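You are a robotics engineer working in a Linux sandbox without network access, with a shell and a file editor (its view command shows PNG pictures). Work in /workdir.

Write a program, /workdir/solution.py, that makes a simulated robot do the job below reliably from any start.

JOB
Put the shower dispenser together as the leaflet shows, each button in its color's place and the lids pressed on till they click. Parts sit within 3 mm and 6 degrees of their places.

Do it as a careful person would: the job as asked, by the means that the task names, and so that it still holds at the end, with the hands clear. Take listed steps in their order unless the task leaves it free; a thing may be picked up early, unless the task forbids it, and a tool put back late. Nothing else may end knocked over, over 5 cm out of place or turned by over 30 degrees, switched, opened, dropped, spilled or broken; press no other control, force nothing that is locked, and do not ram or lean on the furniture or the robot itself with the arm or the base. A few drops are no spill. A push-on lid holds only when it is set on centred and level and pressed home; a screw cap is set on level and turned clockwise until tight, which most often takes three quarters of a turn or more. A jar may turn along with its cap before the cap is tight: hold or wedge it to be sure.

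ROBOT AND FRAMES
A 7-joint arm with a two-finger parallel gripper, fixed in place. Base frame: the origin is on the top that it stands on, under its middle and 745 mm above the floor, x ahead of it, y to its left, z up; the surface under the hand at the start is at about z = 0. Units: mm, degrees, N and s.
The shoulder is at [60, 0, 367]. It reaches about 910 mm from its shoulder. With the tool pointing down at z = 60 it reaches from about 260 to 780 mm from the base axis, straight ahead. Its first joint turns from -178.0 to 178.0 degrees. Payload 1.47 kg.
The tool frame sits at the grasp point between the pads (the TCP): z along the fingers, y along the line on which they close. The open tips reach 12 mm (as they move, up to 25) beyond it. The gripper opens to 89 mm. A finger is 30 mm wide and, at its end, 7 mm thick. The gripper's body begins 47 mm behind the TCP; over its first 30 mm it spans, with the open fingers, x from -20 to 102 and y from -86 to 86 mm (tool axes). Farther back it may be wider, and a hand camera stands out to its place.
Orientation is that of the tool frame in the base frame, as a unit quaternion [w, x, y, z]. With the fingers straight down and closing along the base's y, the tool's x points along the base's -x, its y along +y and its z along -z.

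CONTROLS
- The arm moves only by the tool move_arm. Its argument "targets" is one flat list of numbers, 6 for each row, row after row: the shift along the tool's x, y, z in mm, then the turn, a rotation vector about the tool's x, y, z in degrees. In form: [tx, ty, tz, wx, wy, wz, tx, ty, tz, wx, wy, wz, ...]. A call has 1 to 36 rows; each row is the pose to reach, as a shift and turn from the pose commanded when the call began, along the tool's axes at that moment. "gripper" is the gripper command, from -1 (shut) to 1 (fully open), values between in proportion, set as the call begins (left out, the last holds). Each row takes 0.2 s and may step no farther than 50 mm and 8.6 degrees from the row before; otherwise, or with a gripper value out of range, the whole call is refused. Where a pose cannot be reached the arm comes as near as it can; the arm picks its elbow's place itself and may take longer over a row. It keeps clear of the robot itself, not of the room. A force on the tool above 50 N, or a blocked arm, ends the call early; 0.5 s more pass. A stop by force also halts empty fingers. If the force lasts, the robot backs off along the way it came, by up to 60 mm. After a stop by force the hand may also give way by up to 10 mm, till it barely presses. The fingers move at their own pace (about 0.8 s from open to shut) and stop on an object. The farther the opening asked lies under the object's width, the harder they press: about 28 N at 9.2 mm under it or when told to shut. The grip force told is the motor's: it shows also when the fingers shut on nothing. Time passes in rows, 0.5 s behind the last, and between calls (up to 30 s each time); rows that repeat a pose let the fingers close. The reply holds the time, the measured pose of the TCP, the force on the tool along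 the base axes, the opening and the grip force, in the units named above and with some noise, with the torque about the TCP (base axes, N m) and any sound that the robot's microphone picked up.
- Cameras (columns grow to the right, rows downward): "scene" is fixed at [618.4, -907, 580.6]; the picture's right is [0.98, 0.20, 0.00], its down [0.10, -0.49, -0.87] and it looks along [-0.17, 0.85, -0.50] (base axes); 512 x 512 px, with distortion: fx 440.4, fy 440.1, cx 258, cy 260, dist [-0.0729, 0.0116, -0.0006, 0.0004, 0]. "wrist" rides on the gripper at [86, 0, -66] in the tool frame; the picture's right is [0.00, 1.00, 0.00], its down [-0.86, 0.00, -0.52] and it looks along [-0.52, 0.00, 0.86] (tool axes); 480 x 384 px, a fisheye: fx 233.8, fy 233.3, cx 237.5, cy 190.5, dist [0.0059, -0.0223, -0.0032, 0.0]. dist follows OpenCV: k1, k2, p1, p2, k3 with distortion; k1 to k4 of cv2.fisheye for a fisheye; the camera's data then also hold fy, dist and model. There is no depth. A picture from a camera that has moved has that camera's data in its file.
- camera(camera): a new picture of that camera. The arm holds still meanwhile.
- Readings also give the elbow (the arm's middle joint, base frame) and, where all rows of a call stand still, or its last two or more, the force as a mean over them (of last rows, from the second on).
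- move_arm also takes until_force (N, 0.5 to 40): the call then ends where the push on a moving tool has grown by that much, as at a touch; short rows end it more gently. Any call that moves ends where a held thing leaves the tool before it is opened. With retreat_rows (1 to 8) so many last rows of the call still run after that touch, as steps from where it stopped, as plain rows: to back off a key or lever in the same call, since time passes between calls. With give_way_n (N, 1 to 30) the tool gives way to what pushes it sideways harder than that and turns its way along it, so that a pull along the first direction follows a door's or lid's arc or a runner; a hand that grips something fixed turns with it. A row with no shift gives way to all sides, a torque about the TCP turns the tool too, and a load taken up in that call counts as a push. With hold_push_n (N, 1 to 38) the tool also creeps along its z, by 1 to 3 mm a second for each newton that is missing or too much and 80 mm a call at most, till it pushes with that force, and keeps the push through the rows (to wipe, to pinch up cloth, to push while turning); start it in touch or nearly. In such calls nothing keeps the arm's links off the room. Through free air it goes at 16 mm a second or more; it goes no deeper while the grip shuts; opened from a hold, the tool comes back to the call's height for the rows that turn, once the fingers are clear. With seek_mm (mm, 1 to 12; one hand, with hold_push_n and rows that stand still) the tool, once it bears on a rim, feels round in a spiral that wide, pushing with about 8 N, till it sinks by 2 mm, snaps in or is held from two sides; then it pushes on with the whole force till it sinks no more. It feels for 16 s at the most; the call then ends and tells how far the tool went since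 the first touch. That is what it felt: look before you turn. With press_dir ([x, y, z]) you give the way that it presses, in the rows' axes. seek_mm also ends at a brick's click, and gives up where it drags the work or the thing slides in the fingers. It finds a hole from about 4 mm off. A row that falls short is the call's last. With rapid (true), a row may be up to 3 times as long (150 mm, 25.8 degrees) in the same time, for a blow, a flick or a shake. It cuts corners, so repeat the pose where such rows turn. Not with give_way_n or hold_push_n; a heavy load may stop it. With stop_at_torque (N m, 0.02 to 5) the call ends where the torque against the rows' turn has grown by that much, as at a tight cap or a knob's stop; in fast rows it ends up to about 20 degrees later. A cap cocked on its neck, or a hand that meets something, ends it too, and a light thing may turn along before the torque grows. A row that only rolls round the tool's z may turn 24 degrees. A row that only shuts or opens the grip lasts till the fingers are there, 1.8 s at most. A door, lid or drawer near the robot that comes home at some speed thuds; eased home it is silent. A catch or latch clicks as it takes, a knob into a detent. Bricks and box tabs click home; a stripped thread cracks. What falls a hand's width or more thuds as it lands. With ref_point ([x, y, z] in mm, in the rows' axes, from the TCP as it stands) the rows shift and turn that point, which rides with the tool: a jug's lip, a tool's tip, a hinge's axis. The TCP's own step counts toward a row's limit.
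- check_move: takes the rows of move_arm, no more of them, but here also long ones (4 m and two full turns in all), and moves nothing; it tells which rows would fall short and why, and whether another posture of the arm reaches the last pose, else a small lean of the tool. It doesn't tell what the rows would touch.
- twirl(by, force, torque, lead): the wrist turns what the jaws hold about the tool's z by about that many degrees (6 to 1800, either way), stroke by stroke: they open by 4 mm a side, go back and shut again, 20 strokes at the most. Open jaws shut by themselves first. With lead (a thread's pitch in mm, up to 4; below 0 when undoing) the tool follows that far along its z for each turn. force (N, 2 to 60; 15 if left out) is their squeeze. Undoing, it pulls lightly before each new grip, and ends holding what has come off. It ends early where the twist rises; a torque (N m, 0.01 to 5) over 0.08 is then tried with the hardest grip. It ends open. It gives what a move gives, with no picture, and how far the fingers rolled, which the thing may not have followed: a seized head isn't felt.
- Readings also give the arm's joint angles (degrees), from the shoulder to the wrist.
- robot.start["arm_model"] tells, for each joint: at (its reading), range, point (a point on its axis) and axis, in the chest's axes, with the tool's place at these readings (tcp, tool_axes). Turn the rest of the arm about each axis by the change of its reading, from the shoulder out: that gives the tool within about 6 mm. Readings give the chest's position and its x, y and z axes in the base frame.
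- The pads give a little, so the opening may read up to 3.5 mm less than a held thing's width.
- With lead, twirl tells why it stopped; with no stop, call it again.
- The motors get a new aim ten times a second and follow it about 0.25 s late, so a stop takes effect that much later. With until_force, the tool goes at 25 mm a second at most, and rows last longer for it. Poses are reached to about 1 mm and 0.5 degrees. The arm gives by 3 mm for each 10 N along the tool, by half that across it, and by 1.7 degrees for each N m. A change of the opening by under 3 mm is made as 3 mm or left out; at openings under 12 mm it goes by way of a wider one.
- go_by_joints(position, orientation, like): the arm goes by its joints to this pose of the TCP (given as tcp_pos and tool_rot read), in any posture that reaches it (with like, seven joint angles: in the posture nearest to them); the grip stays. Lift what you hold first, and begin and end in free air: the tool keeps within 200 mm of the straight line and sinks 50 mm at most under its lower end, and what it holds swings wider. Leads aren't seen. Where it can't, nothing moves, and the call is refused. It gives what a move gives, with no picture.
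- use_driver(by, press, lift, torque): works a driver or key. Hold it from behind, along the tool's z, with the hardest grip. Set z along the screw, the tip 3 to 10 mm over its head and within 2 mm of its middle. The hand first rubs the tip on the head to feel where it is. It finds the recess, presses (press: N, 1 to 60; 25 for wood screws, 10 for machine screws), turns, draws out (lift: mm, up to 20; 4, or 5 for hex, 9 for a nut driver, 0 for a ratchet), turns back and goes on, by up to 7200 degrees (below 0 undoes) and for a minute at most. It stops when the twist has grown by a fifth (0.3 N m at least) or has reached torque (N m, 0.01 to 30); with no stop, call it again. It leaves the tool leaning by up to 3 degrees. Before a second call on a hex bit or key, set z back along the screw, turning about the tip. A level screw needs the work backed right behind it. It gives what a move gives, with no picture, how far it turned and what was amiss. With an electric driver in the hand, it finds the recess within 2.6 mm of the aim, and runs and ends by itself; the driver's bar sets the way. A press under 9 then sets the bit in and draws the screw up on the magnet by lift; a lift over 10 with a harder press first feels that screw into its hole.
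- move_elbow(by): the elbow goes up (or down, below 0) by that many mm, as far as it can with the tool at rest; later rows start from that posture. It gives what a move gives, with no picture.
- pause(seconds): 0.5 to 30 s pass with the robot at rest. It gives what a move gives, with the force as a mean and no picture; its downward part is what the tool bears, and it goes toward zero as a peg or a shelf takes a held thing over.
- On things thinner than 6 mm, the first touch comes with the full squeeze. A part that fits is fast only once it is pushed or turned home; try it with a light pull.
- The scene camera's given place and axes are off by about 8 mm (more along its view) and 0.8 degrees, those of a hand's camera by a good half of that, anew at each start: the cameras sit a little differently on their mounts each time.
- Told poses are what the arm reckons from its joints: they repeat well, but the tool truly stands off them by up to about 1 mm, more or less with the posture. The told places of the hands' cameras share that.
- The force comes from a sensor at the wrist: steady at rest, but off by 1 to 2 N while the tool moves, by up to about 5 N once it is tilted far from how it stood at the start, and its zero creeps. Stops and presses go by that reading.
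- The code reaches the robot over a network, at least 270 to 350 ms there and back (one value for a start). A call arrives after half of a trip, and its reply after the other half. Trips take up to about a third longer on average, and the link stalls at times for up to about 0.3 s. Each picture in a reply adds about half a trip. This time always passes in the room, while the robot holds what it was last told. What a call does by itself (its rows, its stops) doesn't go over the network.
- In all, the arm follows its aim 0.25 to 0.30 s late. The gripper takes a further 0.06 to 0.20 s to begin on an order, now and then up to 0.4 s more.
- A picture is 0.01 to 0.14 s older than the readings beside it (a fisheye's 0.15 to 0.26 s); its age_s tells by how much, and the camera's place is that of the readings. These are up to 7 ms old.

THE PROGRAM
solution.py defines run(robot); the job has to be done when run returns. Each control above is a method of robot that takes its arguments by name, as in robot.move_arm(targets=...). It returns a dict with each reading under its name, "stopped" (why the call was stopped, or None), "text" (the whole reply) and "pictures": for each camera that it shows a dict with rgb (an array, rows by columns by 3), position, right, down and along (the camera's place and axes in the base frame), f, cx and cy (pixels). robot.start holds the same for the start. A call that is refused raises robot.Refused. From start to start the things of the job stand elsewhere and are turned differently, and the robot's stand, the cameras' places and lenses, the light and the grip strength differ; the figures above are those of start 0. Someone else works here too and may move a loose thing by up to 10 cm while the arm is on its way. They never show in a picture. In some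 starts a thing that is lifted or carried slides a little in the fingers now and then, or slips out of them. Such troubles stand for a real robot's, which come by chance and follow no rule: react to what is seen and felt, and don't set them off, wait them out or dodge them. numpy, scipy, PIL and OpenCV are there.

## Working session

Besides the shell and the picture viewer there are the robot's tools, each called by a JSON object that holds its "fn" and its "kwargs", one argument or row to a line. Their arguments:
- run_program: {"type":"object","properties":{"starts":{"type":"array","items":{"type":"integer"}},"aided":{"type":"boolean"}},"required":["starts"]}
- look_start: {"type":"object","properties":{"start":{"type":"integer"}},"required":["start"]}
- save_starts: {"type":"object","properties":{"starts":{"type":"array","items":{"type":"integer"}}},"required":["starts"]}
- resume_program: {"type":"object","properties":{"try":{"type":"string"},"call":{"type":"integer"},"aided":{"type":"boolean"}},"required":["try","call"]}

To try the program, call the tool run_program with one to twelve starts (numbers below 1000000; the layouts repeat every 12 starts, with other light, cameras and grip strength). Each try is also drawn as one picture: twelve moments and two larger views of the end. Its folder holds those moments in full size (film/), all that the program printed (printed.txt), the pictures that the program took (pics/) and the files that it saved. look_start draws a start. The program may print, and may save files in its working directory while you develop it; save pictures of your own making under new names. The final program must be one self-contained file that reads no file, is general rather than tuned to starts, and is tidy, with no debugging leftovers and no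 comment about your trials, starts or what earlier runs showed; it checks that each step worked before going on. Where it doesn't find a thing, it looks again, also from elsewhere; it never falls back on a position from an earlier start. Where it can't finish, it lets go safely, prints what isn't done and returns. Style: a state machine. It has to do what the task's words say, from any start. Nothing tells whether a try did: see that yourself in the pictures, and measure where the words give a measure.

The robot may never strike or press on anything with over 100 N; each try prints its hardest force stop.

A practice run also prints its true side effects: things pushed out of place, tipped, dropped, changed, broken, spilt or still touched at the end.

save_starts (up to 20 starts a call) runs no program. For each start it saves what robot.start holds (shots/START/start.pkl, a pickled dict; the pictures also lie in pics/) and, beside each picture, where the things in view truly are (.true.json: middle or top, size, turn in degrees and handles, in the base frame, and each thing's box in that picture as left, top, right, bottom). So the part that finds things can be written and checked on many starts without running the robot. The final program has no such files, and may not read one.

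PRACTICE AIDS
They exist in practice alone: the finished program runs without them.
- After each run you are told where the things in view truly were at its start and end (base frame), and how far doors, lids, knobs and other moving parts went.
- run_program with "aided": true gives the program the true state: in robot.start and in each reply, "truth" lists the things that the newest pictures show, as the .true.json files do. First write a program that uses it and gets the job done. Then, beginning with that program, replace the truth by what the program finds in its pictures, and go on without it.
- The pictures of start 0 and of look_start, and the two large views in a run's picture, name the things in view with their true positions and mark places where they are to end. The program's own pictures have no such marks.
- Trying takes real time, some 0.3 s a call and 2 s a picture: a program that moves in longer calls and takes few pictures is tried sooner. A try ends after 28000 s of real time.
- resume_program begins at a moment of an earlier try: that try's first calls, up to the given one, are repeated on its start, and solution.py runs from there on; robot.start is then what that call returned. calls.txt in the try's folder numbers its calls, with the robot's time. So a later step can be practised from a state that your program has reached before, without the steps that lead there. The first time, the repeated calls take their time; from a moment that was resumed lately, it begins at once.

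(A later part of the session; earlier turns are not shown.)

```bash
cd /workdir && cat src/g_fit.py src/h_find.py && cat dev/t83.py dev/t90.py
```

```text
# ---------------------------------------------------------------- fitting shapes to edges

ON_TABLE = np.array([10.0, 10.0, 0.4, 0.15, 0.15, 15.0])
FLAT = np.array([10.0, 10.0, 0.005, 0.002, 0.002, 15.0])
MOUNT_SPREAD = np.array([4.0, 4.0, 7.0, 0.5, 0.5, 0.5, 1.0])
VIEW_SPREAD = np.array([0.3, 0.3, 0.3, 0.05, 0.05, 0.05])
WIDE_REACHES = (8, 6, 4, 3, 2, 1.5)


class Marks:
    """The edges found in a picture, within `reach` pixels of where a shape's own edges should show."""

    def __init__(self, view, shape, pose, reach, solids=()):
        eye = pose.to_local(view.eye)
        points, facing, contour = shape.outline(eye)
        shown = np.flatnonzero(facing)
        shown = shown[~sight_blocked(shape.point[shown], eye, shape.boxes, -0.15)]
        shown = shown[view.sees(pose.to_world(points[shown]), solids, grow=1.5)]
        pixels = view.project(pose.to_world(points[shown]))
        along = view.project(pose.to_world(points[shown] + shape.tangent[shown])) - pixels
        normal = unit(along)[:, ::-1] * [1, -1]
        keep = (norm(along) > 0.25 * view.focal[0] / norm(points[shown] - eye)) & view.in_frame(pixels, reach + 3)
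        keep &= ~self._crowded(pixels, normal, shape.edge[shown], contour[shown])
        self.view, self.index = view, shown[keep]
        self.points, self.normal, self.contour = points[self.index], normal[keep], contour[self.index]
        self.offset, self.strength, self.contrast = self._search(view.smooth, pixels[keep], self.normal, reach)
        self.found = pixels[keep] + self.normal * self.offset[:, None]

    @staticmethod
    def _crowded(pixels, normal, edge, contour):
        """Marks too close beside another edge to be told from it; a contour prevails over a crease."""
        crowded = np.zeros(len(pixels), bool)
        a, b = cKDTree(pixels).query_pairs(5.0, output_type="ndarray").T
        gap = np.abs(((pixels[a] - pixels[b]) * normal[a]).sum(1))
        beside = (edge[a] != edge[b]) & (np.abs((normal[a] * normal[b]).sum(1)) > 0.8) & (gap < 2.5)
        crowded[a[beside & ~contour[a]]] = crowded[b[beside & ~contour[b]]] = True
        return crowded

    @staticmethod
    def _search(image, pixels, normal, reach):
        steps = np.arange(-reach - 2, reach + 2.01, 0.25)
        line = pixels[:, None] + normal[:, None] * steps[:, None]
        aside = (normal[:, ::-1] * [1, -1])[:, None]
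        profile = sum(sample(image, line + k * aside, cv2.INTER_CUBIC) for k in (-1, 0, 1)) / 3
        slope, steps = norm(profile[:, 4:] - profile[:, :-4]), steps[2:-2]
        peaks = (slope[:, 1:-1] >= slope[:, :-2]) & (slope[:, 1:-1] > slope[:, 2:]) & (np.abs(steps[1:-1]) <= reach)
        merit = peaks * slope[:, 1:-1] * np.exp(-1.1 * (steps[1:-1] / reach) ** 2)
        rows, best = np.arange(len(pixels))[:, None], merit.argmax(1)[:, None] + 1
        window = np.clip(best + np.arange(-5, 6), 0, len(steps) - 1)
        weight = np.maximum(slope[rows, window] - 0.5 * slope[rows, best], 0) + 1e-9
        sides = profile[rows, np.clip(best + [-5, 9], 0, len(steps) + 3)].mean(-1) + 10
        strength = slope[rows, best][:, 0] / (sides.mean(1) + 30) * (merit.max(1) > 0)
        return (weight * steps[window]).sum(1) / weight.sum(1), strength, (sides[:, 1] - sides[:, 0]) / sides.sum(1)

    @property
    def weight(self):
        return np.clip((self.strength - 0.04) / 0.2, 0, 1)

    @property
    def agreement(self):
        """Per mark, from 0 to 1: how clearly an edge shows right where it should."""
        miss = self.offset + self.view.mount[6] * self.contrast
        return np.clip((self.strength - 0.03) / 0.09, 0, 1) * np.exp(-0.5 * (miss / 0.9) ** 2)

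    def linearise(self, pose, camera, spill):
        """Residuals in pixels, their gradients by the marks' places, and those places."""
        world = pose.to_world(self.points)
        moved = self.view.project(world[:, None] + np.vstack([np.zeros(3), 0.1 * np.eye(3)]), camera)
        across = ((moved - self.found[:, None]) * self.normal[:, None]).sum(-1)
        return across[:, 0] - spill * self.contrast, (across[:, 1:] - across[:, :1]) / 0.1, world


def twist_gradient(gradient, world, frame):
    """Gradients by a shift and a turn of points along the axes of a frame."""
    local = gradient @ frame.R
    return np.hstack([local, np.radians(np.cross(frame.to_local(world), local))])


def agreement(shape, pose, views, solids=()):
    """The share of a shape's visible contours that show in the pictures, and how many marks there are."""
    marks = [Marks(view, shape, pose, 2.0, solids) for view in views]
    values = np.concatenate([m.agreement[m.contour] for m in marks])
    return values.sum() / (len(values) + 3), len(values)


def fit(shape, pose, views, solids=(), spread=ON_TABLE, frame=None, reaches=(4, 3, 2, 1.5), calibrate=False):
    """The pose that lays a shape's edges best on those in the pictures.

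    It may shift and turn along the axes of `frame` by about `spread`. With `calibrate` the
    camera's mount is fitted too, and set in the views."""
    frame = frame or Pose(pose.to_world(shape.middle) * [1, 1, 0])
    relative, mount = frame.inv() @ pose, views[0].mount
    prior = np.concatenate([np.zeros(6), mount * (not calibrate), np.zeros(6 * len(views))])
    spreads = np.concatenate([spread, MOUNT_SPREAD if calibrate else [1e-3] * 6 + [0.2],
                              np.tile(VIEW_SPREAD if len(views) > 1 else [1e-3] * 6, len(views))])
    x = np.concatenate([np.zeros(6), mount, np.zeros(6 * len(views))])
    for reach in reaches:
        marks = [Marks(view, shape, frame.nudged(x[:6]) @ relative, reach, solids) for view in views]
        for _ in range(3):
            moved = frame.nudged(x[:6])
            matrix, vector = np.diag(spreads ** -2.0), (x - prior) / spreads ** 2
            for k, mark in enumerate(marks):
                columns = np.r_[0:13, 13 + 6 * k:19 + 6 * k]
                camera = mark.view.told.nudged(x[6:12]).nudged(x[columns[13:]])
                residual, gradient, world = mark.linearise(moved @ relative, camera, x[12])
                by_camera = -twist_gradient(gradient, world, camera)
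                J = np.hstack([twist_gradient(gradient, world, moved), by_camera, -mark.contrast[:, None], by_camera])
                weight = mark.weight / (1 + (residual / (0.4 * reach)) ** 2) ** 2
                matrix[np.ix_(columns, columns)] += J.T @ (J * weight[:, None])
                vector[columns] += J.T @ (weight * residual)
            x = x - np.linalg.solve(matrix, vector)
        if calibrate:
            for view in views:
                view.set_mount(x[6:13])
    return frame.nudged(x[:6]) @ relative


# ---------------------------------------------------------------- finding things

KIT = (PUMP, BUTTON, CHAMBER, LID)


def clearest(views, point, solids, count):
    """The pictures that show a point on the table from nearest by; those that show little round it come last."""
    square = point + grid([-25, 0, 25], [-25, 0, 25], [15])
    shares = {view: share for view in views if (share := view.sees(square, solids).mean()) > 0.5}
    return sorted(shares, key=lambda view: (shares[view] < 0.75, norm((view.eye - point) * [1.5, 1.5, 1])))[:count]


class Patch:
    """A picture laid flat around a spot on the table, to try silhouettes on."""

    CELL, SIZE, SLIDE = 1.5, 200, 16

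    def __init__(self, view, spot, solids):
        self.eye, self.spot, self.level = view.eye, spot, spot[2] + 20
        axis = (np.arange(self.SIZE) - self.SIZE / 2) * self.CELL
        points = grid(axis, axis, [self.level]) + [*spot[:2], 0]
        behind = points + (points - self.eye) * 18 / (self.eye[2] - self.level)
        seen = view.sees(behind[::2], solids, grow=0.5).repeat(2)
        foreign, vivid = view.sample(view.foreign, points), view.sample(view.vivid, points)
        self.evidence = [(np.where(seen, value - 0.6, -0.03)).astype(np.float32).reshape(self.SIZE, -1)
                         for value in (foreign - vivid, 0.55 * foreign + 0.45 * vivid - 0.35 * (foreign - vivid))]

    def scores(self, shape, pose):
        """The area in mm^2 that speaks for the shape's silhouette, for small shifts of the pose."""
        corners = pose.to_world(shape.corners)
        flat = self.eye[:2] + (corners - self.eye)[:, :2] * (self.level - self.eye[2]) / (corners[:, 2:] - self.eye[2])
        pixels = np.clip((flat - self.spot[:2]) / self.CELL + self.SIZE / 2, self.SLIDE, self.SIZE - self.SLIDE - 2)
        low, high = pixels.min(0).astype(int), pixels.max(0).astype(int) + 2
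        mask = np.zeros(high - low, np.float32)
        for box in ((pixels - low)[:, ::-1] * 16).astype(np.int32).reshape(-1, 8, 2):
            cv2.fillConvexPoly(mask, cv2.convexHull(box), 1.0, cv2.LINE_4, 4)
        (r0, c0), (r1, c1) = low - self.SLIDE, high + self.SLIDE
        return cv2.matchTemplate(self.evidence[shape is BUTTON][r0:r1, c0:c1], mask, cv2.TM_CCORR) * self.CELL ** 2


def guesses(patches, shape, rest):
    """The best poses of a shape in one of its rests, one for each quarter turn, with their scores."""
    found, spot = [], patches[0].spot
    for yaw in range(0, 360 // (shape.symmetry if rest == 0 else 1), 10):
        pose = shape.resting(rest, spot, yaw)
        scores = sum(patch.scores(shape, pose) for patch in patches) / len(patches)
        shift = (np.array(np.unravel_index(scores.argmax(), scores.shape)) - Patch.SLIDE) * Patch.CELL
        found.append((float(scores.max()), pose.shifted([*shift, 0])))
    best = int(np.argmax([score for score, _ in found]))
    quarters = [[found[(best + quarter + k) % len(found)] for k in (-1, 0, 1)] for quarter in range(0, len(found), 9)]
    return [max(quarter, key=lambda guess: guess[0]) for quarter in quarters]


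def hue(pairs):
    """The direction of the strong colour at some points, from (view, points) pairs; None if there is none."""
    weights = np.concatenate([view.sample(view.vivid, points) for view, points in pairs])
    chroma = np.concatenate([view.sample(view.chroma, points)[:, :2] for view, points in pairs])
    return unit(weights @ (chroma - [0.15, 0])) if weights.mean() > 0.1 else None


def colour_match(pose, view):
    """From 0.5 to 1: how well the colour that shows between the fingers ends where a held button's outline does."""
    strip = view.tool.to_world(grid(np.linspace(-110, 40, 100), [-7, 7], [65]))
    inside, near = (sight_blocked(pose.to_local(strip), pose.to_local(view.eye), BUTTON.bulk, grow) for grow in (0, 4))
    vivid = view.sample(view.vivid, strip)
    within, beyond = (vivid[where].sum() / (where.sum() + 1) for where in (inside, near & ~inside))
    return np.clip(0.5 + within - beyond, 0.5, 1)


def detail(shape, pose, views, solids=()):
    """How well a shape's signs show as they should, per picture; below 0 if they speak against the pose."""
    total = 0.0
    for view, (normal, line, aside, stands_out) in itertools.product(views, shape.signs):
        sight = pose.to_local(view.eye) - line.mean(0)
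        lines = pose.to_world([line, line + aside, line - aside])
        if unit(sight) @ normal > 0.25 and view.sees(np.vstack(lines), solids, grow=1.0).all():
            tones = np.log(view.sample(view.smooth, lines) + 8).mean(1)
            contrast = np.clip((norm(tones[1:] - tones[0]).min() - 0.32) / 0.12, -1, 1)
            total += (contrast if stands_out else -contrast) * min(unit(sight) @ normal * 400 / norm(sight), 1)
    return total / len(views)


def oriented(shape, pose, views, solids, margin):
    """A pose, or that quarter turn of it for which the shape's keys show more clearly by some margin."""
    def clearness(turned):
        marks = [Marks(view, shape, turned, 2.0, solids) for view in views]
        return np.mean([(m.agreement[shape.on_key[m.index]] - 0.3).sum() for m in marks]) + margin * (turned is pose)

    return max([pose] + [pose @ Pose.flat(0, 0, yaw) for yaw in (90, 180, 270)], key=clearness)


class Part:
    """A loose part on a surface at some `level`; `seat` is set if it lies astray close to that seat.

    It is `stuck` if it cannot be picked where it lies."""

    def __init__(self, shape, pose, level=0.0, seat=None):
        self.shape, self.pose, self.level, self.seat = shape, pose, level, seat
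        self.hue = seat and seat.hue
        self.examined, self.stuck = level > 0, False

    @property
    def spot(self):
        return np.array([*self.pose.to_world(self.shape.middle)[:2], self.level])


def recognise(spot, views, solids, shapes=KIT):
    """The part that lies near a spot on a level surface, or None."""
    if not views:
        return None
    patches = [Patch(view, spot, solids) for view in views]
    square = spot + grid(np.linspace(-20, 20, 9), np.linspace(-20, 20, 9), [10])
    vivid = np.mean([view.sample(view.vivid, square) for view in views])
    shapes = [shape for shape in shapes if (vivid > 0.02 if shape is BUTTON else vivid < 0.25)]
    trials = [(score * (1.0 if rest == 0 else 0.9), shape, rest, pose) for shape in shapes
              for rest in range(len(shape.rests)) for score, pose in guesses(patches, shape, rest)]
    trials.sort(key=lambda trial: -trial[0])
    best = (0.0, None)
    for _, shape, rest, pose in [trial for trial in trials[:12] if trial[0] > max(0.7 * trials[0][0], 100)]:
        pose = fit(shape, pose, views, solids, reaches=(3, 2, 1.5))
        area = np.mean([patch.scores(shape, pose)[Patch.SLIDE, Patch.SLIDE] for patch in patches])
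        share = agreement(shape, pose, views, solids)[0]
        merit = area * (1.0 + share + 0.2 * detail(shape, pose, views, solids)) * (1.0 if rest == 0 else 0.9)
        if share > 0.35 and area > 0.1 * shape.radius ** 2 and merit > best[0]:
            best = merit, Part(shape, pose, spot[2])
    part = best[1]
    if part and part.shape is BUTTON:
        inside = part.pose.to_world(grid(np.linspace(-18, 18, 7), [-4, 4], [6, 15, 24]))
        part.hue = hue([(view, inside) for view in views])
        return None if part.hue is None else part
    if part:
        part.pose = fit(part.shape, oriented(part.shape, part.pose, views, solids, 3.0), views, solids, reaches=(2, 1.5))
    return part
from viz import *
import os,sys,types
from collections import Counter
C=Counter()
for run in [r for r in sorted(os.listdir('../runs')) if r[:3] in ('034','039','044','045')][int(sys.argv[1])::2]:
    L=load_log(run); job=Assembly.__new__(Assembly); job.arm=types.SimpleNamespace()
    for k,e in enumerate(L):
        if not e['load'] or e['where'][0] not in('carry','sight_seat'): continue
        shape=SHAPES[e['load'][0]]; cur=Pose(*e['load'][1])
        if not L[k-1]['load']: job.grasp=Grasp(shape,cur.inv(),40)
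        if job.grasp.load[1].gap(cur)[1]>90: job.grasp=Grasp(shape,Pose.flat(0,0,180)@job.grasp.tool,40)
        sc=job.scene=Scene(); sc.stand=Pose(*e['stand'])
        for s,f in zip(sc.seats,e['filled']): s.filled=f
        g=job.grasp; t=time.time()
        try: r=job.check_load(e['view'])
        except Setback as s: print(run,e['n'],s); continue
        C[shape.name]+=1; C['t']=max(C['t'],time.time()-t)
        if job.grasp is not g: print(run,e['n'],shape.name,'slid',r.load[1].p-g.load[1].p,f"{agreement(shape,e['view'].tool@r.load[1],[e['view']],sc.screens())[0]:.2f}")
print(C)
from viz import *
L=load_log('049_start79'); ims=[]
for e,f in zip(L,L[1:]):
    if 250<e['n']<292:
        v=e['view']
        if e['load'] and f['load'] or e['load']: ims.append(draw(v,BUTTON,v.tool@Pose(*(f if f['load'] else e)['load'][1]),size=380,pad=110,text=str(e['n'])))
        elif e['where'][0] in('verify','recover'): ims.append(cv2.resize(v.rgb[:,48:432,::-1],(380,380)))
mont(ims,n=3)
```

```bash
cd /workdir && cat src/a_geom.py src/b_shapes.py src/c_view.py; cat dev/dbg.py
```

```text
"""Puts the shower dispenser together in the leaflet's order: pumps, buttons, chambers, lids.

The wrist camera maps the table, and box models of the stand, the leaflet and the parts are fitted to the edges in
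its pictures. Each part is picked, turned by setting it down if need be, carried along a free path, lowered into its
seat by feel and checked in a picture. `Assembly` at the end of the file is the state machine that does this.
Units are mm, degrees and N."""

import functools
import itertools
import re

import cv2
import numpy as np
from scipy.spatial import cKDTree
from scipy.spatial.transform import Rotation

# ---------------------------------------------------------------- geometry

X, Y, Z = np.eye(3)


def rot(axis, degrees):
    """Rotation matrices about a coordinate axis (0, 1 or 2)."""
    angle = np.radians(np.asarray(degrees, float))
    i, j = (axis + 1) % 3, (axis + 2) % 3
    R = np.zeros(angle.shape + (3, 3))
    R[..., axis, axis] = 1
    R[..., i, i] = R[..., j, j] = np.cos(angle)
    R[..., j, i] = np.sin(angle)
    R[..., i, j] = -np.sin(angle)
    return R


def turn(vector):
    return Rotation.from_rotvec(vector, degrees=True).as_matrix()


def turn_vector(R):
    return Rotation.from_matrix(R).as_rotvec(degrees=True)


def wrap(degrees):
    return (np.asarray(degrees) + 180.0) % 360.0 - 180.0


def norm(v):
    return np.linalg.norm(v, axis=-1)


def unit(v):
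    return v / (norm(v)[..., None] + 1e-12)


class Pose:
    """A rigid placement: a position in mm and a rotation matrix."""

    def __init__(self, p=(0, 0, 0), R=np.eye(3)):
        self.p = np.array(p, float)
        self.R = np.array(R, float)

    @staticmethod
    def flat(x, y, yaw, z=0.0):
        return Pose((x, y, z), rot(2, yaw))

    def __matmul__(self, other):
        return Pose(self.p + self.R @ other.p, self.R @ other.R)

    def inv(self):
        return Pose(-self.R.T @ self.p, self.R.T)

    def to_world(self, points):
        return np.asarray(points, float) @ self.R.T + self.p

    def to_local(self, points):
        return (np.asarray(points, float) - self.p) @ self.R

    def shifted(self, shift):
        return Pose(self.p + shift, self.R)

    def nudged(self, twist):
        """The pose after a shift and a turn along its own axes."""
        return self @ Pose(twist[:3], turn(twist[3:]))

    def twist_to(self, other):
        step = self.inv() @ other
        return np.concatenate([step.p, turn_vector(step.R)])

    def gap(self, other):
        """Distance in mm and angle in degrees to another pose."""
        twist = self.twist_to(other)
        return norm(twist[:3]), norm(twist[3:])

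    @property
    def yaw(self):
        return np.degrees(np.arctan2(self.R[1, 0], self.R[0, 0]))


def box_distance(points, boxes):
    """Signed distance of points to the nearest of some boxes (rows of x0, x1, y0, y1, z0, z1)."""
    lo, hi = boxes[:, 0:6:2], boxes[:, 1:6:2]
    out = np.abs(points[..., None, :] - (lo + hi) / 2) - (hi - lo) / 2
    return (norm(np.maximum(out, 0)) + np.minimum(out.max(-1), 0)).min(-1)


def sight_blocked(points, eye, boxes, grow):
    """Whether the lines from points to an eye cross any of the boxes, grown by some mm."""
    way = (eye - points)[:, None, :]
    way = np.where(np.abs(way) < 1e-9, 1e-9, way)
    a = (boxes[:, 0:6:2] - grow - points[:, None, :]) / way
    b = (boxes[:, 1:6:2] + grow - points[:, None, :]) / way
    enter, leave = np.minimum(a, b).max(-1), np.maximum(a, b).min(-1)
    return ((enter < leave) & (leave > 0) & (enter < 1)).any(-1)


def box_corners(box):
    return np.array(list(itertools.product(box[0:2], box[2:4], box[4:6])), float)


def grid(*axes):
    return np.stack(np.meshgrid(*axes, indexing="ij"), -1).reshape(-1, len(axes))


# ---------------------------------------------------------------- the kit and the robot's mount


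class Shape:
    """A thing made of boxes: rows of x0, x1, y0, y1, z0, z1, edge radius and tone.

    `bulk` bounds it for collisions. Boxes listed in `plain` give no edges; those in `keys` tell
    which way a square body is turned. `grips` are the pairs of faces that the fingers can take,
    as a closing axis and the box between them; the tips reach `depth` under its top. `rests` are
    the turns after which it lies still. `signs` tell its faces apart: a face's normal, a line of
    points on it, a step to either side, and whether the line stands out from its sides."""

    def __init__(self, name, boxes, bulk, step=3.0, plain=(), keys=(), lowest=0.0, grips=(), depth=0.0, rests=(),
                 signs=(), symmetry=1):
        self.name = name
        self.boxes = np.array(boxes, float)
        self.bulk = np.array(bulk, float)
        self.grips = [(axis, np.array(box, float)) for axis, box in grips]
        self.rests = [turn(vector) for vector in [(0, 0, 0), *rests]]
        self.depth, self.signs, self.symmetry = depth, signs, symmetry
        self.corners = np.concatenate([box_corners(box) for box in self.boxes])
        self.middle = (self.corners.min(0) + self.corners.max(0)) / 2
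        self.radius = norm(self.corners - self.middle).max()
        self._sample_edges(step, plain, lowest)
        self.on_key = np.isin(self.edge // 12, keys)

    def _sample_edges(self, step, plain, lowest):
        samples = []
        for index, box in enumerate(self.boxes):
            if index in plain:
                continue
            same_tone = self.boxes[(self.boxes[:, 7] == box[7]) & (np.arange(len(self.boxes)) != index)]
            for axis, side1, side2 in itertools.product(range(3), (0, 1), (0, 1)):
                i, j = (axis + 1) % 3, (axis + 2) % 3
                low, high = box[2 * axis] + box[6] + 1, box[2 * axis + 1] - box[6] - 1
                count = int((high - low) // step) + 1
                n1, n2 = np.eye(3)[i] * (2 * side1 - 1), np.eye(3)[j] * (2 * side2 - 1)
                edge = (index * 3 + axis) * 4 + side1 * 2 + side2
                for along in (low + high) / 2 + (np.arange(count) - (count - 1) / 2) * step:
                    point = np.zeros(3)
                    point[[axis, i, j]] = along, box[2 * i + side1], box[2 * j + side2]
                    probes = point + 0.7 * np.array([n1 - n2, n2 - n1, n1 + n2])
                    if point[2] >= lowest and (not len(same_tone) or (box_distance(probes, same_tone) > 0).all()):
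                        samples.append((point, np.eye(3)[axis], n1, n2, box[6], edge))
        self.point, self.tangent, self.n1, self.n2, self.rounding, self.edge = map(np.array, zip(*samples))

    def outline(self, eye):
        """Edge points as seen from an eye, and whether each shows as a line and is a contour."""
        to_eye = eye - self.point
        a, b = (to_eye * self.n1).sum(1), (to_eye * self.n2).sum(1)
        contour = a * b < 0
        normal = unit(np.where(contour[:, None], self.n1 * np.abs(b)[:, None] + self.n2 * np.abs(a)[:, None],
                               self.n1 + self.n2))
        crease = (a > 0) & (b > 0) & (self.rounding < 2)
        return self.point + self.rounding[:, None] * (normal - self.n1 - self.n2), contour | crease, contour

    def resting(self, rest, spot, yaw):
        """The pose in which it lies on a level surface in one of its rests, its middle over a spot of that surface."""
        R = rot(2, yaw) @ self.rests[rest]
        return Pose(spot - [*(R @ self.middle)[:2], (self.corners @ R[2]).min()], R)


WHITE, GREY, DARK, CLEAR, TINT = range(5)
BAYS = (-78.0, 0.0, 78.0)
SEAT_Y, SEAT_Z, PLATE_Z = 12.2, 50.0, 12.5
SIDES = [(90, 0, 0), (-90, 0, 0), (0, 90, 0), (0, -90, 0)]
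OVER = [(180, 0, 0)]

STAND = Shape(
    "stand",
    [[-118.5, 118.5, -64, 64, 0, 12.5, 1.5, GREY], [-114.5, 114.5, -11.9, 51.6, 12.5, 49.5, 0.6, WHITE],
     [-114.5, 114.5, 50.6, 62.6, 12.5, 122, 1.9, WHITE]]
    + [[x - 8.5, x + 8.5, 40.1, 43.6, 86, 119, 0, WHITE] for x in BAYS]
    + [[x - 22.7, x + 22.7, -11, 34.6, 50, 56, 0, DARK] for x in BAYS],
    bulk=[[-120, 120, -65, 65, 0, 12], [-114, 114, -12, 51, 0, 50], [-114, 114, 50, 63, 0, 122]]
    + [[x - 8.5, x + 8.5, 39.5, 51, 86, 120] for x in BAYS]
    + [[x - 22.7, x + 22.7, -11, 34.6, 50, 56] for x in BAYS],
    step=4.0, plain=(6, 7, 8), lowest=11.5)
PUMP = Shape(
    "pump",
    [[-20, 20, -20, 20, 0, 34, 0, GREY], [-12, 12, -38, -19, 9, 29.3, 2, GREY],
     [-8, 8, -48, -44.5, 9, 28.5, 0, DARK], [-3, 3, -45, -37, 9, 28, 0, DARK], [-5, 5, -5, 5, 33, 42, 0, WHITE]],
    bulk=[[-20, 20, -20, 20, 0, 34], [-12, 12, -38, -20, 1, 29], [-8, 8, -48, -38, 9, 29], [-6, 6, -6, 6, 34, 42]],
    step=2.0, plain=(3, 4), keys=(1, 2), depth=22,
    rests=SIDES[1:] + [(163, 0, 0), (-152, 0, 0), (0, 152, 0), (0, -152, 0)],
    grips=[(0, [-20, 20, -20, 20, 0, 34]), (1, [-8, 8, -48, 20, 9, 28])],
    signs=[(Z, grid([-3, 3], [-3, 3], [41]), 13 * aside, True) for aside in (X, Y)])
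CHAMBER = Shape(
    "chamber",
    [[-26, 26, -26, 26, 0, 9.3, 0, WHITE], [-26, 26, -26, 26, 9.3, 90, 0, CLEAR],
     [-13.4, -4, 25, 35.4, 0, 35, 0, WHITE], [4, 13.4, 25, 35.4, 0, 35, 0, WHITE]],
    bulk=[[-26, 26, -26, 26, 0, 90], [-13.4, 13.4, 26, 35.4, 0, 35]],
    keys=(2, 3), depth=28, rests=SIDES[:1] + SIDES[2:] + OVER + [(-99.7, 0, 0)],
    grips=[(0, [-26, 26, -26, 26, 0, 90]), (1, [-26, 26, -26, 26, 38, 90])])
LID = Shape(
    "lid",
    [[-26.5, 26.5, -26.5, 26.5, 6.4, 21.4, 3.5, WHITE], [-21.8, 21.8, -21.8, 21.8, 0, 6.6, 0, GREY]],
    bulk=[[-26.5, 26.5, -26.5, 26.5, 6.8, 21], [-22.7, 22.7, -22.7, 22.7, 0, 7]],
    step=2.5, depth=10, rests=SIDES[:1] + OVER, symmetry=4,
    grips=[(0, [-26.5, 26.5, -24, 24, 9, 19]), (1, [-24, 24, -26.5, 26.5, 9, 19])],
    signs=[(side * Z, line + [0, 0, 12 + 9 * side], 24.5 * aside, side < 0) for side in (1, -1)
           for line, aside in ((grid([0], [-12, 0, 12], [0]), X), (grid([-12, 0, 12], [0], [0]), Y))])
BUTTON = Shape(
    "button",
    [[-22, 22, -8, -1.8, 0, 30, 1, TINT], [-22, -3.4, -2, 8, 0, 30, 0, TINT], [3.4, 22, -2, 8, 0, 30, 0, TINT],
     [-4, 4, -2, 8, 22.4, 30, 0, TINT]],
    bulk=[[-22, 22, -8, 8, 0, 30]],
    step=2.0, depth=21, rests=SIDES + OVER,
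    grips=[(axis, [-22, 22, -8, 8, 0, 30]) for axis in range(3)],
    signs=[(side * Y, grid([0], [8 * side], z), 9 * X, side > 0 and z[0] < 22)
           for side in (1, -1) for z in ([2, 4.5, 7], [11, 15, 19], [25.5, 27.5])]
    + [(side * Z, grid([0], [1, 3.5, 6], [15 + 15 * side]), 14 * X, side < 0) for side in (1, -1)])

LEAFLET = Shape("leaflet", [[-210, 210, 0, 2, 0, 301, 0, WHITE]], bulk=[[-216, 216, -6, 30, -3, 308]], step=8.0)
LEAFLET_ON_EASEL = Pose((0, 1, 4), rot(0, -30))
PLAN_BARS = (81.0, 126.0, 170.0)
EASEL = np.array([[-212, 212, 0, 200, 0, 10], [-212, 212, 80, 200, 0, 130], [-212, 212, 130, 200, 0, 265]], float)

GROUND = np.array([[-3000, 3000, -3000, 3000, -100, 0]], float)
# The robot's plate, pedestal, pole with its flange and head, and foot, in the base frame.
MOUNT = np.array([[-137, 138, -131, 216, 70, 100], [-95, 95, -95, 95, 0, 70], [-128, -78, 147, 197, 100, 800],
                  [-146, -60, 129, 215, 100, 110], [-205, 0, 70, 275, 755, 915], [-35, 123, -63, 63, 100, 170],
                  [0, 120, -60, 60, 170, 400]], float)


# ---------------------------------------------------------------- pictures

# The wrist camera in the tool frame; its axes are right, down and along.
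WRIST_CAMERA = Pose((86.4, 0.0, -67.0), rot(1, -31.1) @ rot(2, 90))


def finger_reach(opening):
    """How far the fingertips stand beyond the TCP."""
    return np.sqrt(55.0 ** 2 - (opening / 2 - 9) ** 2) - 30


def finger_boxes(opening):
    half, tip = opening / 2, finger_reach(opening)
    right = np.array([[-15.7, 15.7, half, half + 7.2, tip - 46, tip],
                      [-9, 9, half, half + 14, tip - 50, tip - 10],
                      [-16, 16, half - 3, half + 19, tip - 62, tip - 39],
                      [-9, 9, half, half + 32, -90, tip - 50],
                      [-9, 9, half, min(half + 48, 86), -90, tip - 58]])
    left = right[:, [0, 1, 3, 2, 4, 5]] * [1, 1, -1, -1, 1, 1]
    return np.concatenate([right, left])


PALM = np.array([[-20, 32, -51, 51, -100, -47], [-37, 38, -51, 51, -152, -90]], float)
FITTINGS = np.array([[70, 108, -17, 17, -100, -56], [35, 80, -7, 7, -128, -80], [-56, -20, -18, 18, -122, -82]], float)


class View:
    """A picture with its camera.

    `mount` corrects the told camera pose along its own axes; its seventh number is how many
    pixels a bright area spills over a black one."""

    def __init__(self, picture, opening=None, mount=np.zeros(7)):
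        self.rgb = np.asarray(picture["rgb"])
        self.size = np.array(self.rgb.shape[1::-1])
        axes = np.array([picture["right"], picture["down"], picture["along"]], float).T
        self.told = Pose(picture["position"], Rotation.from_matrix(axes).as_matrix())
        self.focal = np.array([picture["f"], picture.get("fy", picture["f"])])
        self.centre = np.array([picture["cx"], picture["cy"]])
        self.dist = np.array(picture.get("dist", np.zeros(5)), float)
        self.fisheye = picture.get("model") == "fisheye"
        self.opening = opening
        self.tool = self.told @ WRIST_CAMERA.inv()
        self.smooth = cv2.GaussianBlur(self.rgb.astype(np.float32), (0, 0), 0.6)
        self.set_mount(mount)

    def set_mount(self, mount):
        self.mount = mount
        self.camera = self.told.nudged(mount[:6])
        self.eye = self.camera.p

    def project(self, points, camera=None):
        local = (camera or self.camera).to_local(points)
        k, across, depth = self.dist, local[..., :2], local[..., 2]
        if self.fisheye:
            r = norm(across) + 1e-9
            t = np.arctan2(r, depth)
            bent = np.where(t < 1.3, t * np.polyval([k[3], k[2], k[1], k[0], 1], t * t), 9.0)
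            return across * (bent / r)[..., None] * self.focal + self.centre
        flat = across / np.maximum(depth, 1e-3)[..., None]
        x, y = flat[..., 0], flat[..., 1]
        r2 = np.minimum(x * x + y * y, 2.0)
        skew = np.stack([2 * k[2] * x * y + k[3] * (r2 + 2 * x * x), k[2] * (r2 + 2 * y * y) + 2 * k[3] * x * y], -1)
        bent = flat * np.polyval([k[4], k[1], k[0], 1], r2)[..., None] + np.clip(skew, -0.1, 0.1)
        return np.clip(bent * self.focal + self.centre, -1e4, 1e4)

    def in_frame(self, pixels, border=3):
        inside = ((pixels > border) & (pixels < self.size - 1 - border)).all(-1)
        return inside & (norm(pixels - self.centre) < 0.51 * self.size[0] - border) if self.fisheye else inside

    def behind_hand(self, points, grow):
        if self.opening is None:
            return np.zeros(len(points), bool)
        hand = np.concatenate([finger_boxes(self.opening), PALM + [0, 4, -4, 4, 0, 4]])
        return sight_blocked(self.tool.to_local(points), self.tool.to_local(self.eye), hand, grow)

    def sees(self, points, solids=(), grow=3.0):
        """Which points show in the picture, hidden neither by the hand nor by (pose, boxes) pairs."""
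        seen = self.in_frame(self.project(points))
        seen[seen] = ~self.behind_hand(points[seen], grow)
        for pose, boxes in solids:
            seen[seen] = ~sight_blocked(pose.to_local(points[seen]), pose.to_local(self.eye), boxes, grow)
        return seen

    def sample(self, image, points):
        return sample(image, self.project(points))

    def chroma(self):
        """Per pixel: warmth (red over blue), lean (magenta over green) and brightness, as logarithms."""
        r, g, b = np.log(cv2.GaussianBlur(self.smooth, (0, 0), 0.6) + 8).transpose(2, 0, 1)
        return np.stack([r - b, r + b - 2 * g, (r + g + b) / 3], -1)

    def bare(self):
        """The chroma that the bare wooden top would have at each pixel."""
        chroma = self.chroma
        warmth, lean = chroma[..., 0], chroma[..., 1]
        brown = (warmth > 0.3) & (warmth < 1.3) & (lean > -0.15) & (lean < 0.35)
        if brown.mean() < 0.01:
            return np.broadcast_to(np.float32([0.7, 0.05, 4.4]), chroma.shape)
        typical = np.median(chroma[brown & (warmth >= np.percentile(warmth[brown], 30))], 0)
        expected = np.broadcast_to(typical, chroma.shape)
        for _ in range(3):
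            ratio = warmth / expected[..., 0]
            wood = (ratio > 0.72) & (ratio < 1.4) & (np.abs(lean - expected[..., 1]) < 0.15)
            wood = cv2.erode(wood.astype(np.float32), np.ones((5, 5)))
            weight = cv2.blur(cv2.blur(wood, (35, 35)), (35, 35))[..., None]
            total = cv2.blur(cv2.blur(chroma * wood[..., None], (35, 35)), (35, 35))
            expected = (total + 0.02 * typical) / (weight + 0.02)
        return expected

    def foreign(self):
        """Per pixel, from 0 where it shows bare wood to 1 where it shows something else."""
        ratio = self.chroma[..., 0] / self.bare[..., 0]
        _, lean, brightness = (self.chroma - self.bare).transpose(2, 0, 1)
        signs = [(0.85 - ratio) / 0.3, (ratio - 1.3) / 0.3, (np.abs(lean) - 0.12) / 0.15, (brightness - 0.3) / 0.25]
        return np.clip(np.max(signs, 0), 0, 1).astype(np.float32)

    def vivid(self):
        """Per pixel, from 0 for wood and greys to 1 for a strong colour."""
        warmth, lean = self.chroma[..., 0], self.chroma[..., 1] - self.bare[..., 1]
        signs = [(warmth / self.bare[..., 0] - 1.25) / 0.3, (np.abs(lean) - 0.2) / 0.2, (-warmth - 0.4) / 0.3]
        return np.clip(np.max(signs, 0), 0, 1).astype(np.float32)

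    def unlike_wall(self):
        """Per pixel, 1 where it is too green or too blue to show a wall."""
        return ((self.chroma[..., 0] < -0.25) | (self.chroma[..., 1] - self.bare[..., 1] < -0.25)).astype(np.float32)


def sample(image, pixels, how=cv2.INTER_LINEAR):
    """Values of an image at an array of pixel positions."""
    flat = pixels.reshape(-1, 2).astype(np.float32)
    padded = np.concatenate([flat, np.zeros((512 - len(flat) % 512, 2), np.float32)]).reshape(-1, 512, 2)
    values = cv2.remap(image, padded, None, how, borderMode=cv2.BORDER_REPLICATE)
    return values.reshape((-1,) + image.shape[2:])[:len(flat)].reshape(pixels.shape[:-1] + image.shape[2:])


# ======== development only
import pickle as _pk, time as _time, traceback as _tb
np.set_printoptions(precision=1, suppress=True, linewidth=170)
LOG = []; _f = open('log.txt', 'w')
def log(*a): print(*a, file=_f, flush=True)
CAP = [2400]; STATES = {}
class Capped(Exception): pass
class Spy:
    def __init__(self, robot): self.r = robot; self.start = robot.start; self.Refused = robot.Refused; self.t = 0; self.n = 0; self.truth = robot.start.get('truth')
    def __getattr__(self, name):
        fn = getattr(self.r, name)
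        def call(**kw):
            self.n += 1
            if self.t > CAP[0]: raise Capped()
            try: r = fn(**kw)
            except self.Refused as e:
                self.n -= 1; log(f'   #{self.n} {name} REFUSED {e}', np.array(kw.get('like', []))); raise
            self.t = r.get('time_s', self.t); self.last = r
            if name == 'camera': self.truth = r.get('truth'); self.pic = r['pictures'][kw['camera']]
            elif name == 'check_move': log(f'   #{self.n} check', r['text'][:150]) if 'short' in r['text'] else None
            else:
                extra = {k: v for k, v in kw.items() if k not in ('targets', 'position', 'orientation', 'like')}
                snd = [l for l in r.get('text', '').split('\n') if any(w in l for w in ('heard',))]
                log(f"   #{self.n} {self.t:.0f}s {name} {extra or ''} -> {np.array(r['tcp_pos'])} F{np.array(r['ft_force'])} w{r['width']}", (r['stopped'] or '')[:40], *snd, *(['q', np.round(r['joint angles']).astype(int).tolist()] if name == 'go_by_joints' else []))
            return r
        return call
def _wrap(cls, name, after=None):
    fn = getattr(cls, name)
    def w(self, *a, **k):
        if after is None: log(f'{name} t={self.robot.t:.0f}', self.part.shape.name if self.part else '', self.seat or '')
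        r = fn(self, *a, **k)
        if after: after(self, a, r)
        return r
    setattr(cls, name, w)
for _n in 'survey calibrate find_parts choose pick carry set_down insert verify recover put_aside press inspect withdraw free haul examine straighten level_pump ease_back'.split():
    if hasattr(Assembly, _n): _wrap(Assembly, _n)
def _P(p): return None if p is None else (p.p, p.R)
JOB = None
def _look(self, a, view):
    import sys
    f = sys._getframe(2); chain = []
    while f and len(chain) < 12: chain.append(f.f_code.co_name); f = f.f_back
    j = JOB; sc = j.scene
    LOG.append(dict(n=self.robot.n, pic=self.robot.pic, truth=self.robot.truth, opening=self.opening, mount=self.mount, where=[c for c in chain if c != 'w'][:2],
        load=self.load and (self.load[0].name, _P(self.load[1])), part=j.part and (j.part.shape.name, _P(j.part.pose)), stand=_P(sc.stand), leaflet=_P(sc.leaflet),
        loose=[(p.shape.name, _P(p.pose)) for p in sc.loose], filled=[s.filled for s in sc.seats], seat=j.seat and sc.seats.index(j.seat)))
    log(f'   #{self.robot.n} look {len(LOG) - 1}', LOG[-1]['where'])
_wrap(Arm, 'look', _look)
_agreement = agreement
def agreement(shape, pose, views, solids=()):
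    import sys
    r = _agreement(shape, pose, views, solids); who = sys._getframe(1).f_code.co_name
    if who not in ('recognise',) and not (who == 'shows' and sys._getframe(2).f_code.co_name == 'occupant') and not (who == 'trial' and sys._getframe(2).f_code.co_name == '<genexpr>'): log(f'     {who.replace("shows", "seated")} {shape.name} agree {r[0]:.2f}/{r[1]} at {pose.p} rot {turn_vector(rot(2, -pose.yaw) @ pose.R)[:2]} yaw {pose.yaw:.1f}')
    return r
_wrap(Assembly, 'check_load', lambda s, a, r: log('     held', 'SLID' * (r is s.grasp), s.arm.load[1].p, turn_vector(s.arm.load[1].R.T @ tool_axes(90).T)))
_wrap(Scene, 'find_parts', lambda s, a, r: log('     parts', [(p.shape.name, *p.spot[:2].round().astype(int).tolist(), round(p.pose.yaw), *([p.pose.R[2].round().tolist()] if p.pose.R[2, 2] < .9 else [])) for p in s.loose], 'missing', len(s.missing())))
_wrap(Scene, 'review', lambda s, a, r: log('     review', ''.join('x' if t.filled else '.' for t in s.seats), [(str(p.seat), *(s.stand @ p.seat.local).twist_to(p.pose).round(1).tolist()) for p in s.loose if p.seat]))
_choose = Assembly.choose
def _ch(self):
    sc = self.scene; t = sc.table
    STATES[self.robot.n] = dict(mount=self.arm.mount, stand=_P(sc.stand), leaflet=_P(sc.leaflet), frame=_P(t.frame), half=t.half, wood=np.packbits(t.wood), open=np.packbits(t.open),
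        seats=[(s.filled, s.clicked, s.hue) for s in sc.seats], loose=[(p.shape.name, _P(p.pose), p.hue, p.examined, p.seat and sc.seats.index(p.seat)) for p in sc.loose])
    log(f'   state {self.robot.n}')
    return _choose(self)
Assembly.choose = _ch
def restore(job, run, n):
    d = _pk.load(open(f'/workdir/runs/{run}/states.pkl', 'rb'))[n]; sc = job.scene; t = sc.table; job.robot.n = n
    job.arm.mount, sc.stand, sc.leaflet, t.frame, t.half = d['mount'], Pose(*d['stand']), Pose(*d['leaflet']), Pose(*d['frame']), d['half']
    t.wood, t.open = (np.unpackbits(d[k])[:len(t.points)].astype(bool) for k in ('wood', 'open'))
    for s, v in zip(sc.seats, d['seats']): s.filled, s.clicked, s.hue = v
    for name, p, h, e, k in d['loose']:
        part = Part({s.name: s for s in KIT}[name], Pose(*p), 0.0 if k is None else SEAT_Z, None if k is None else sc.seats[k]); part.hue, part.examined = h, e; sc.loose.append(part)
    sc.handled = {s.shape for s in sc.seats if s.filled} | {sc.step()}
    job.focus = None; job.begin = job.choose
_init = Setback.__init__
def _si(self, reason, *a, **k): log('SETBACK', reason); _init(self, reason, *a, **k)
Setback.__init__ = _si
def run(robot):
    global JOB
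    JOB = Assembly(Spy(robot))
    if 'tweak' in globals(): tweak(JOB)
    try: JOB.run()
    except Capped: print('CAPPED')
    except Exception: log(_tb.format_exc()); print(_tb.format_exc()[-900:])
    finally:
        _pk.dump(STATES, open('states.pkl', 'wb')); _pk.dump(LOG, open('log.pkl', 'wb')); log('mount', np.round(JOB.arm.mount, 2).tolist())
```

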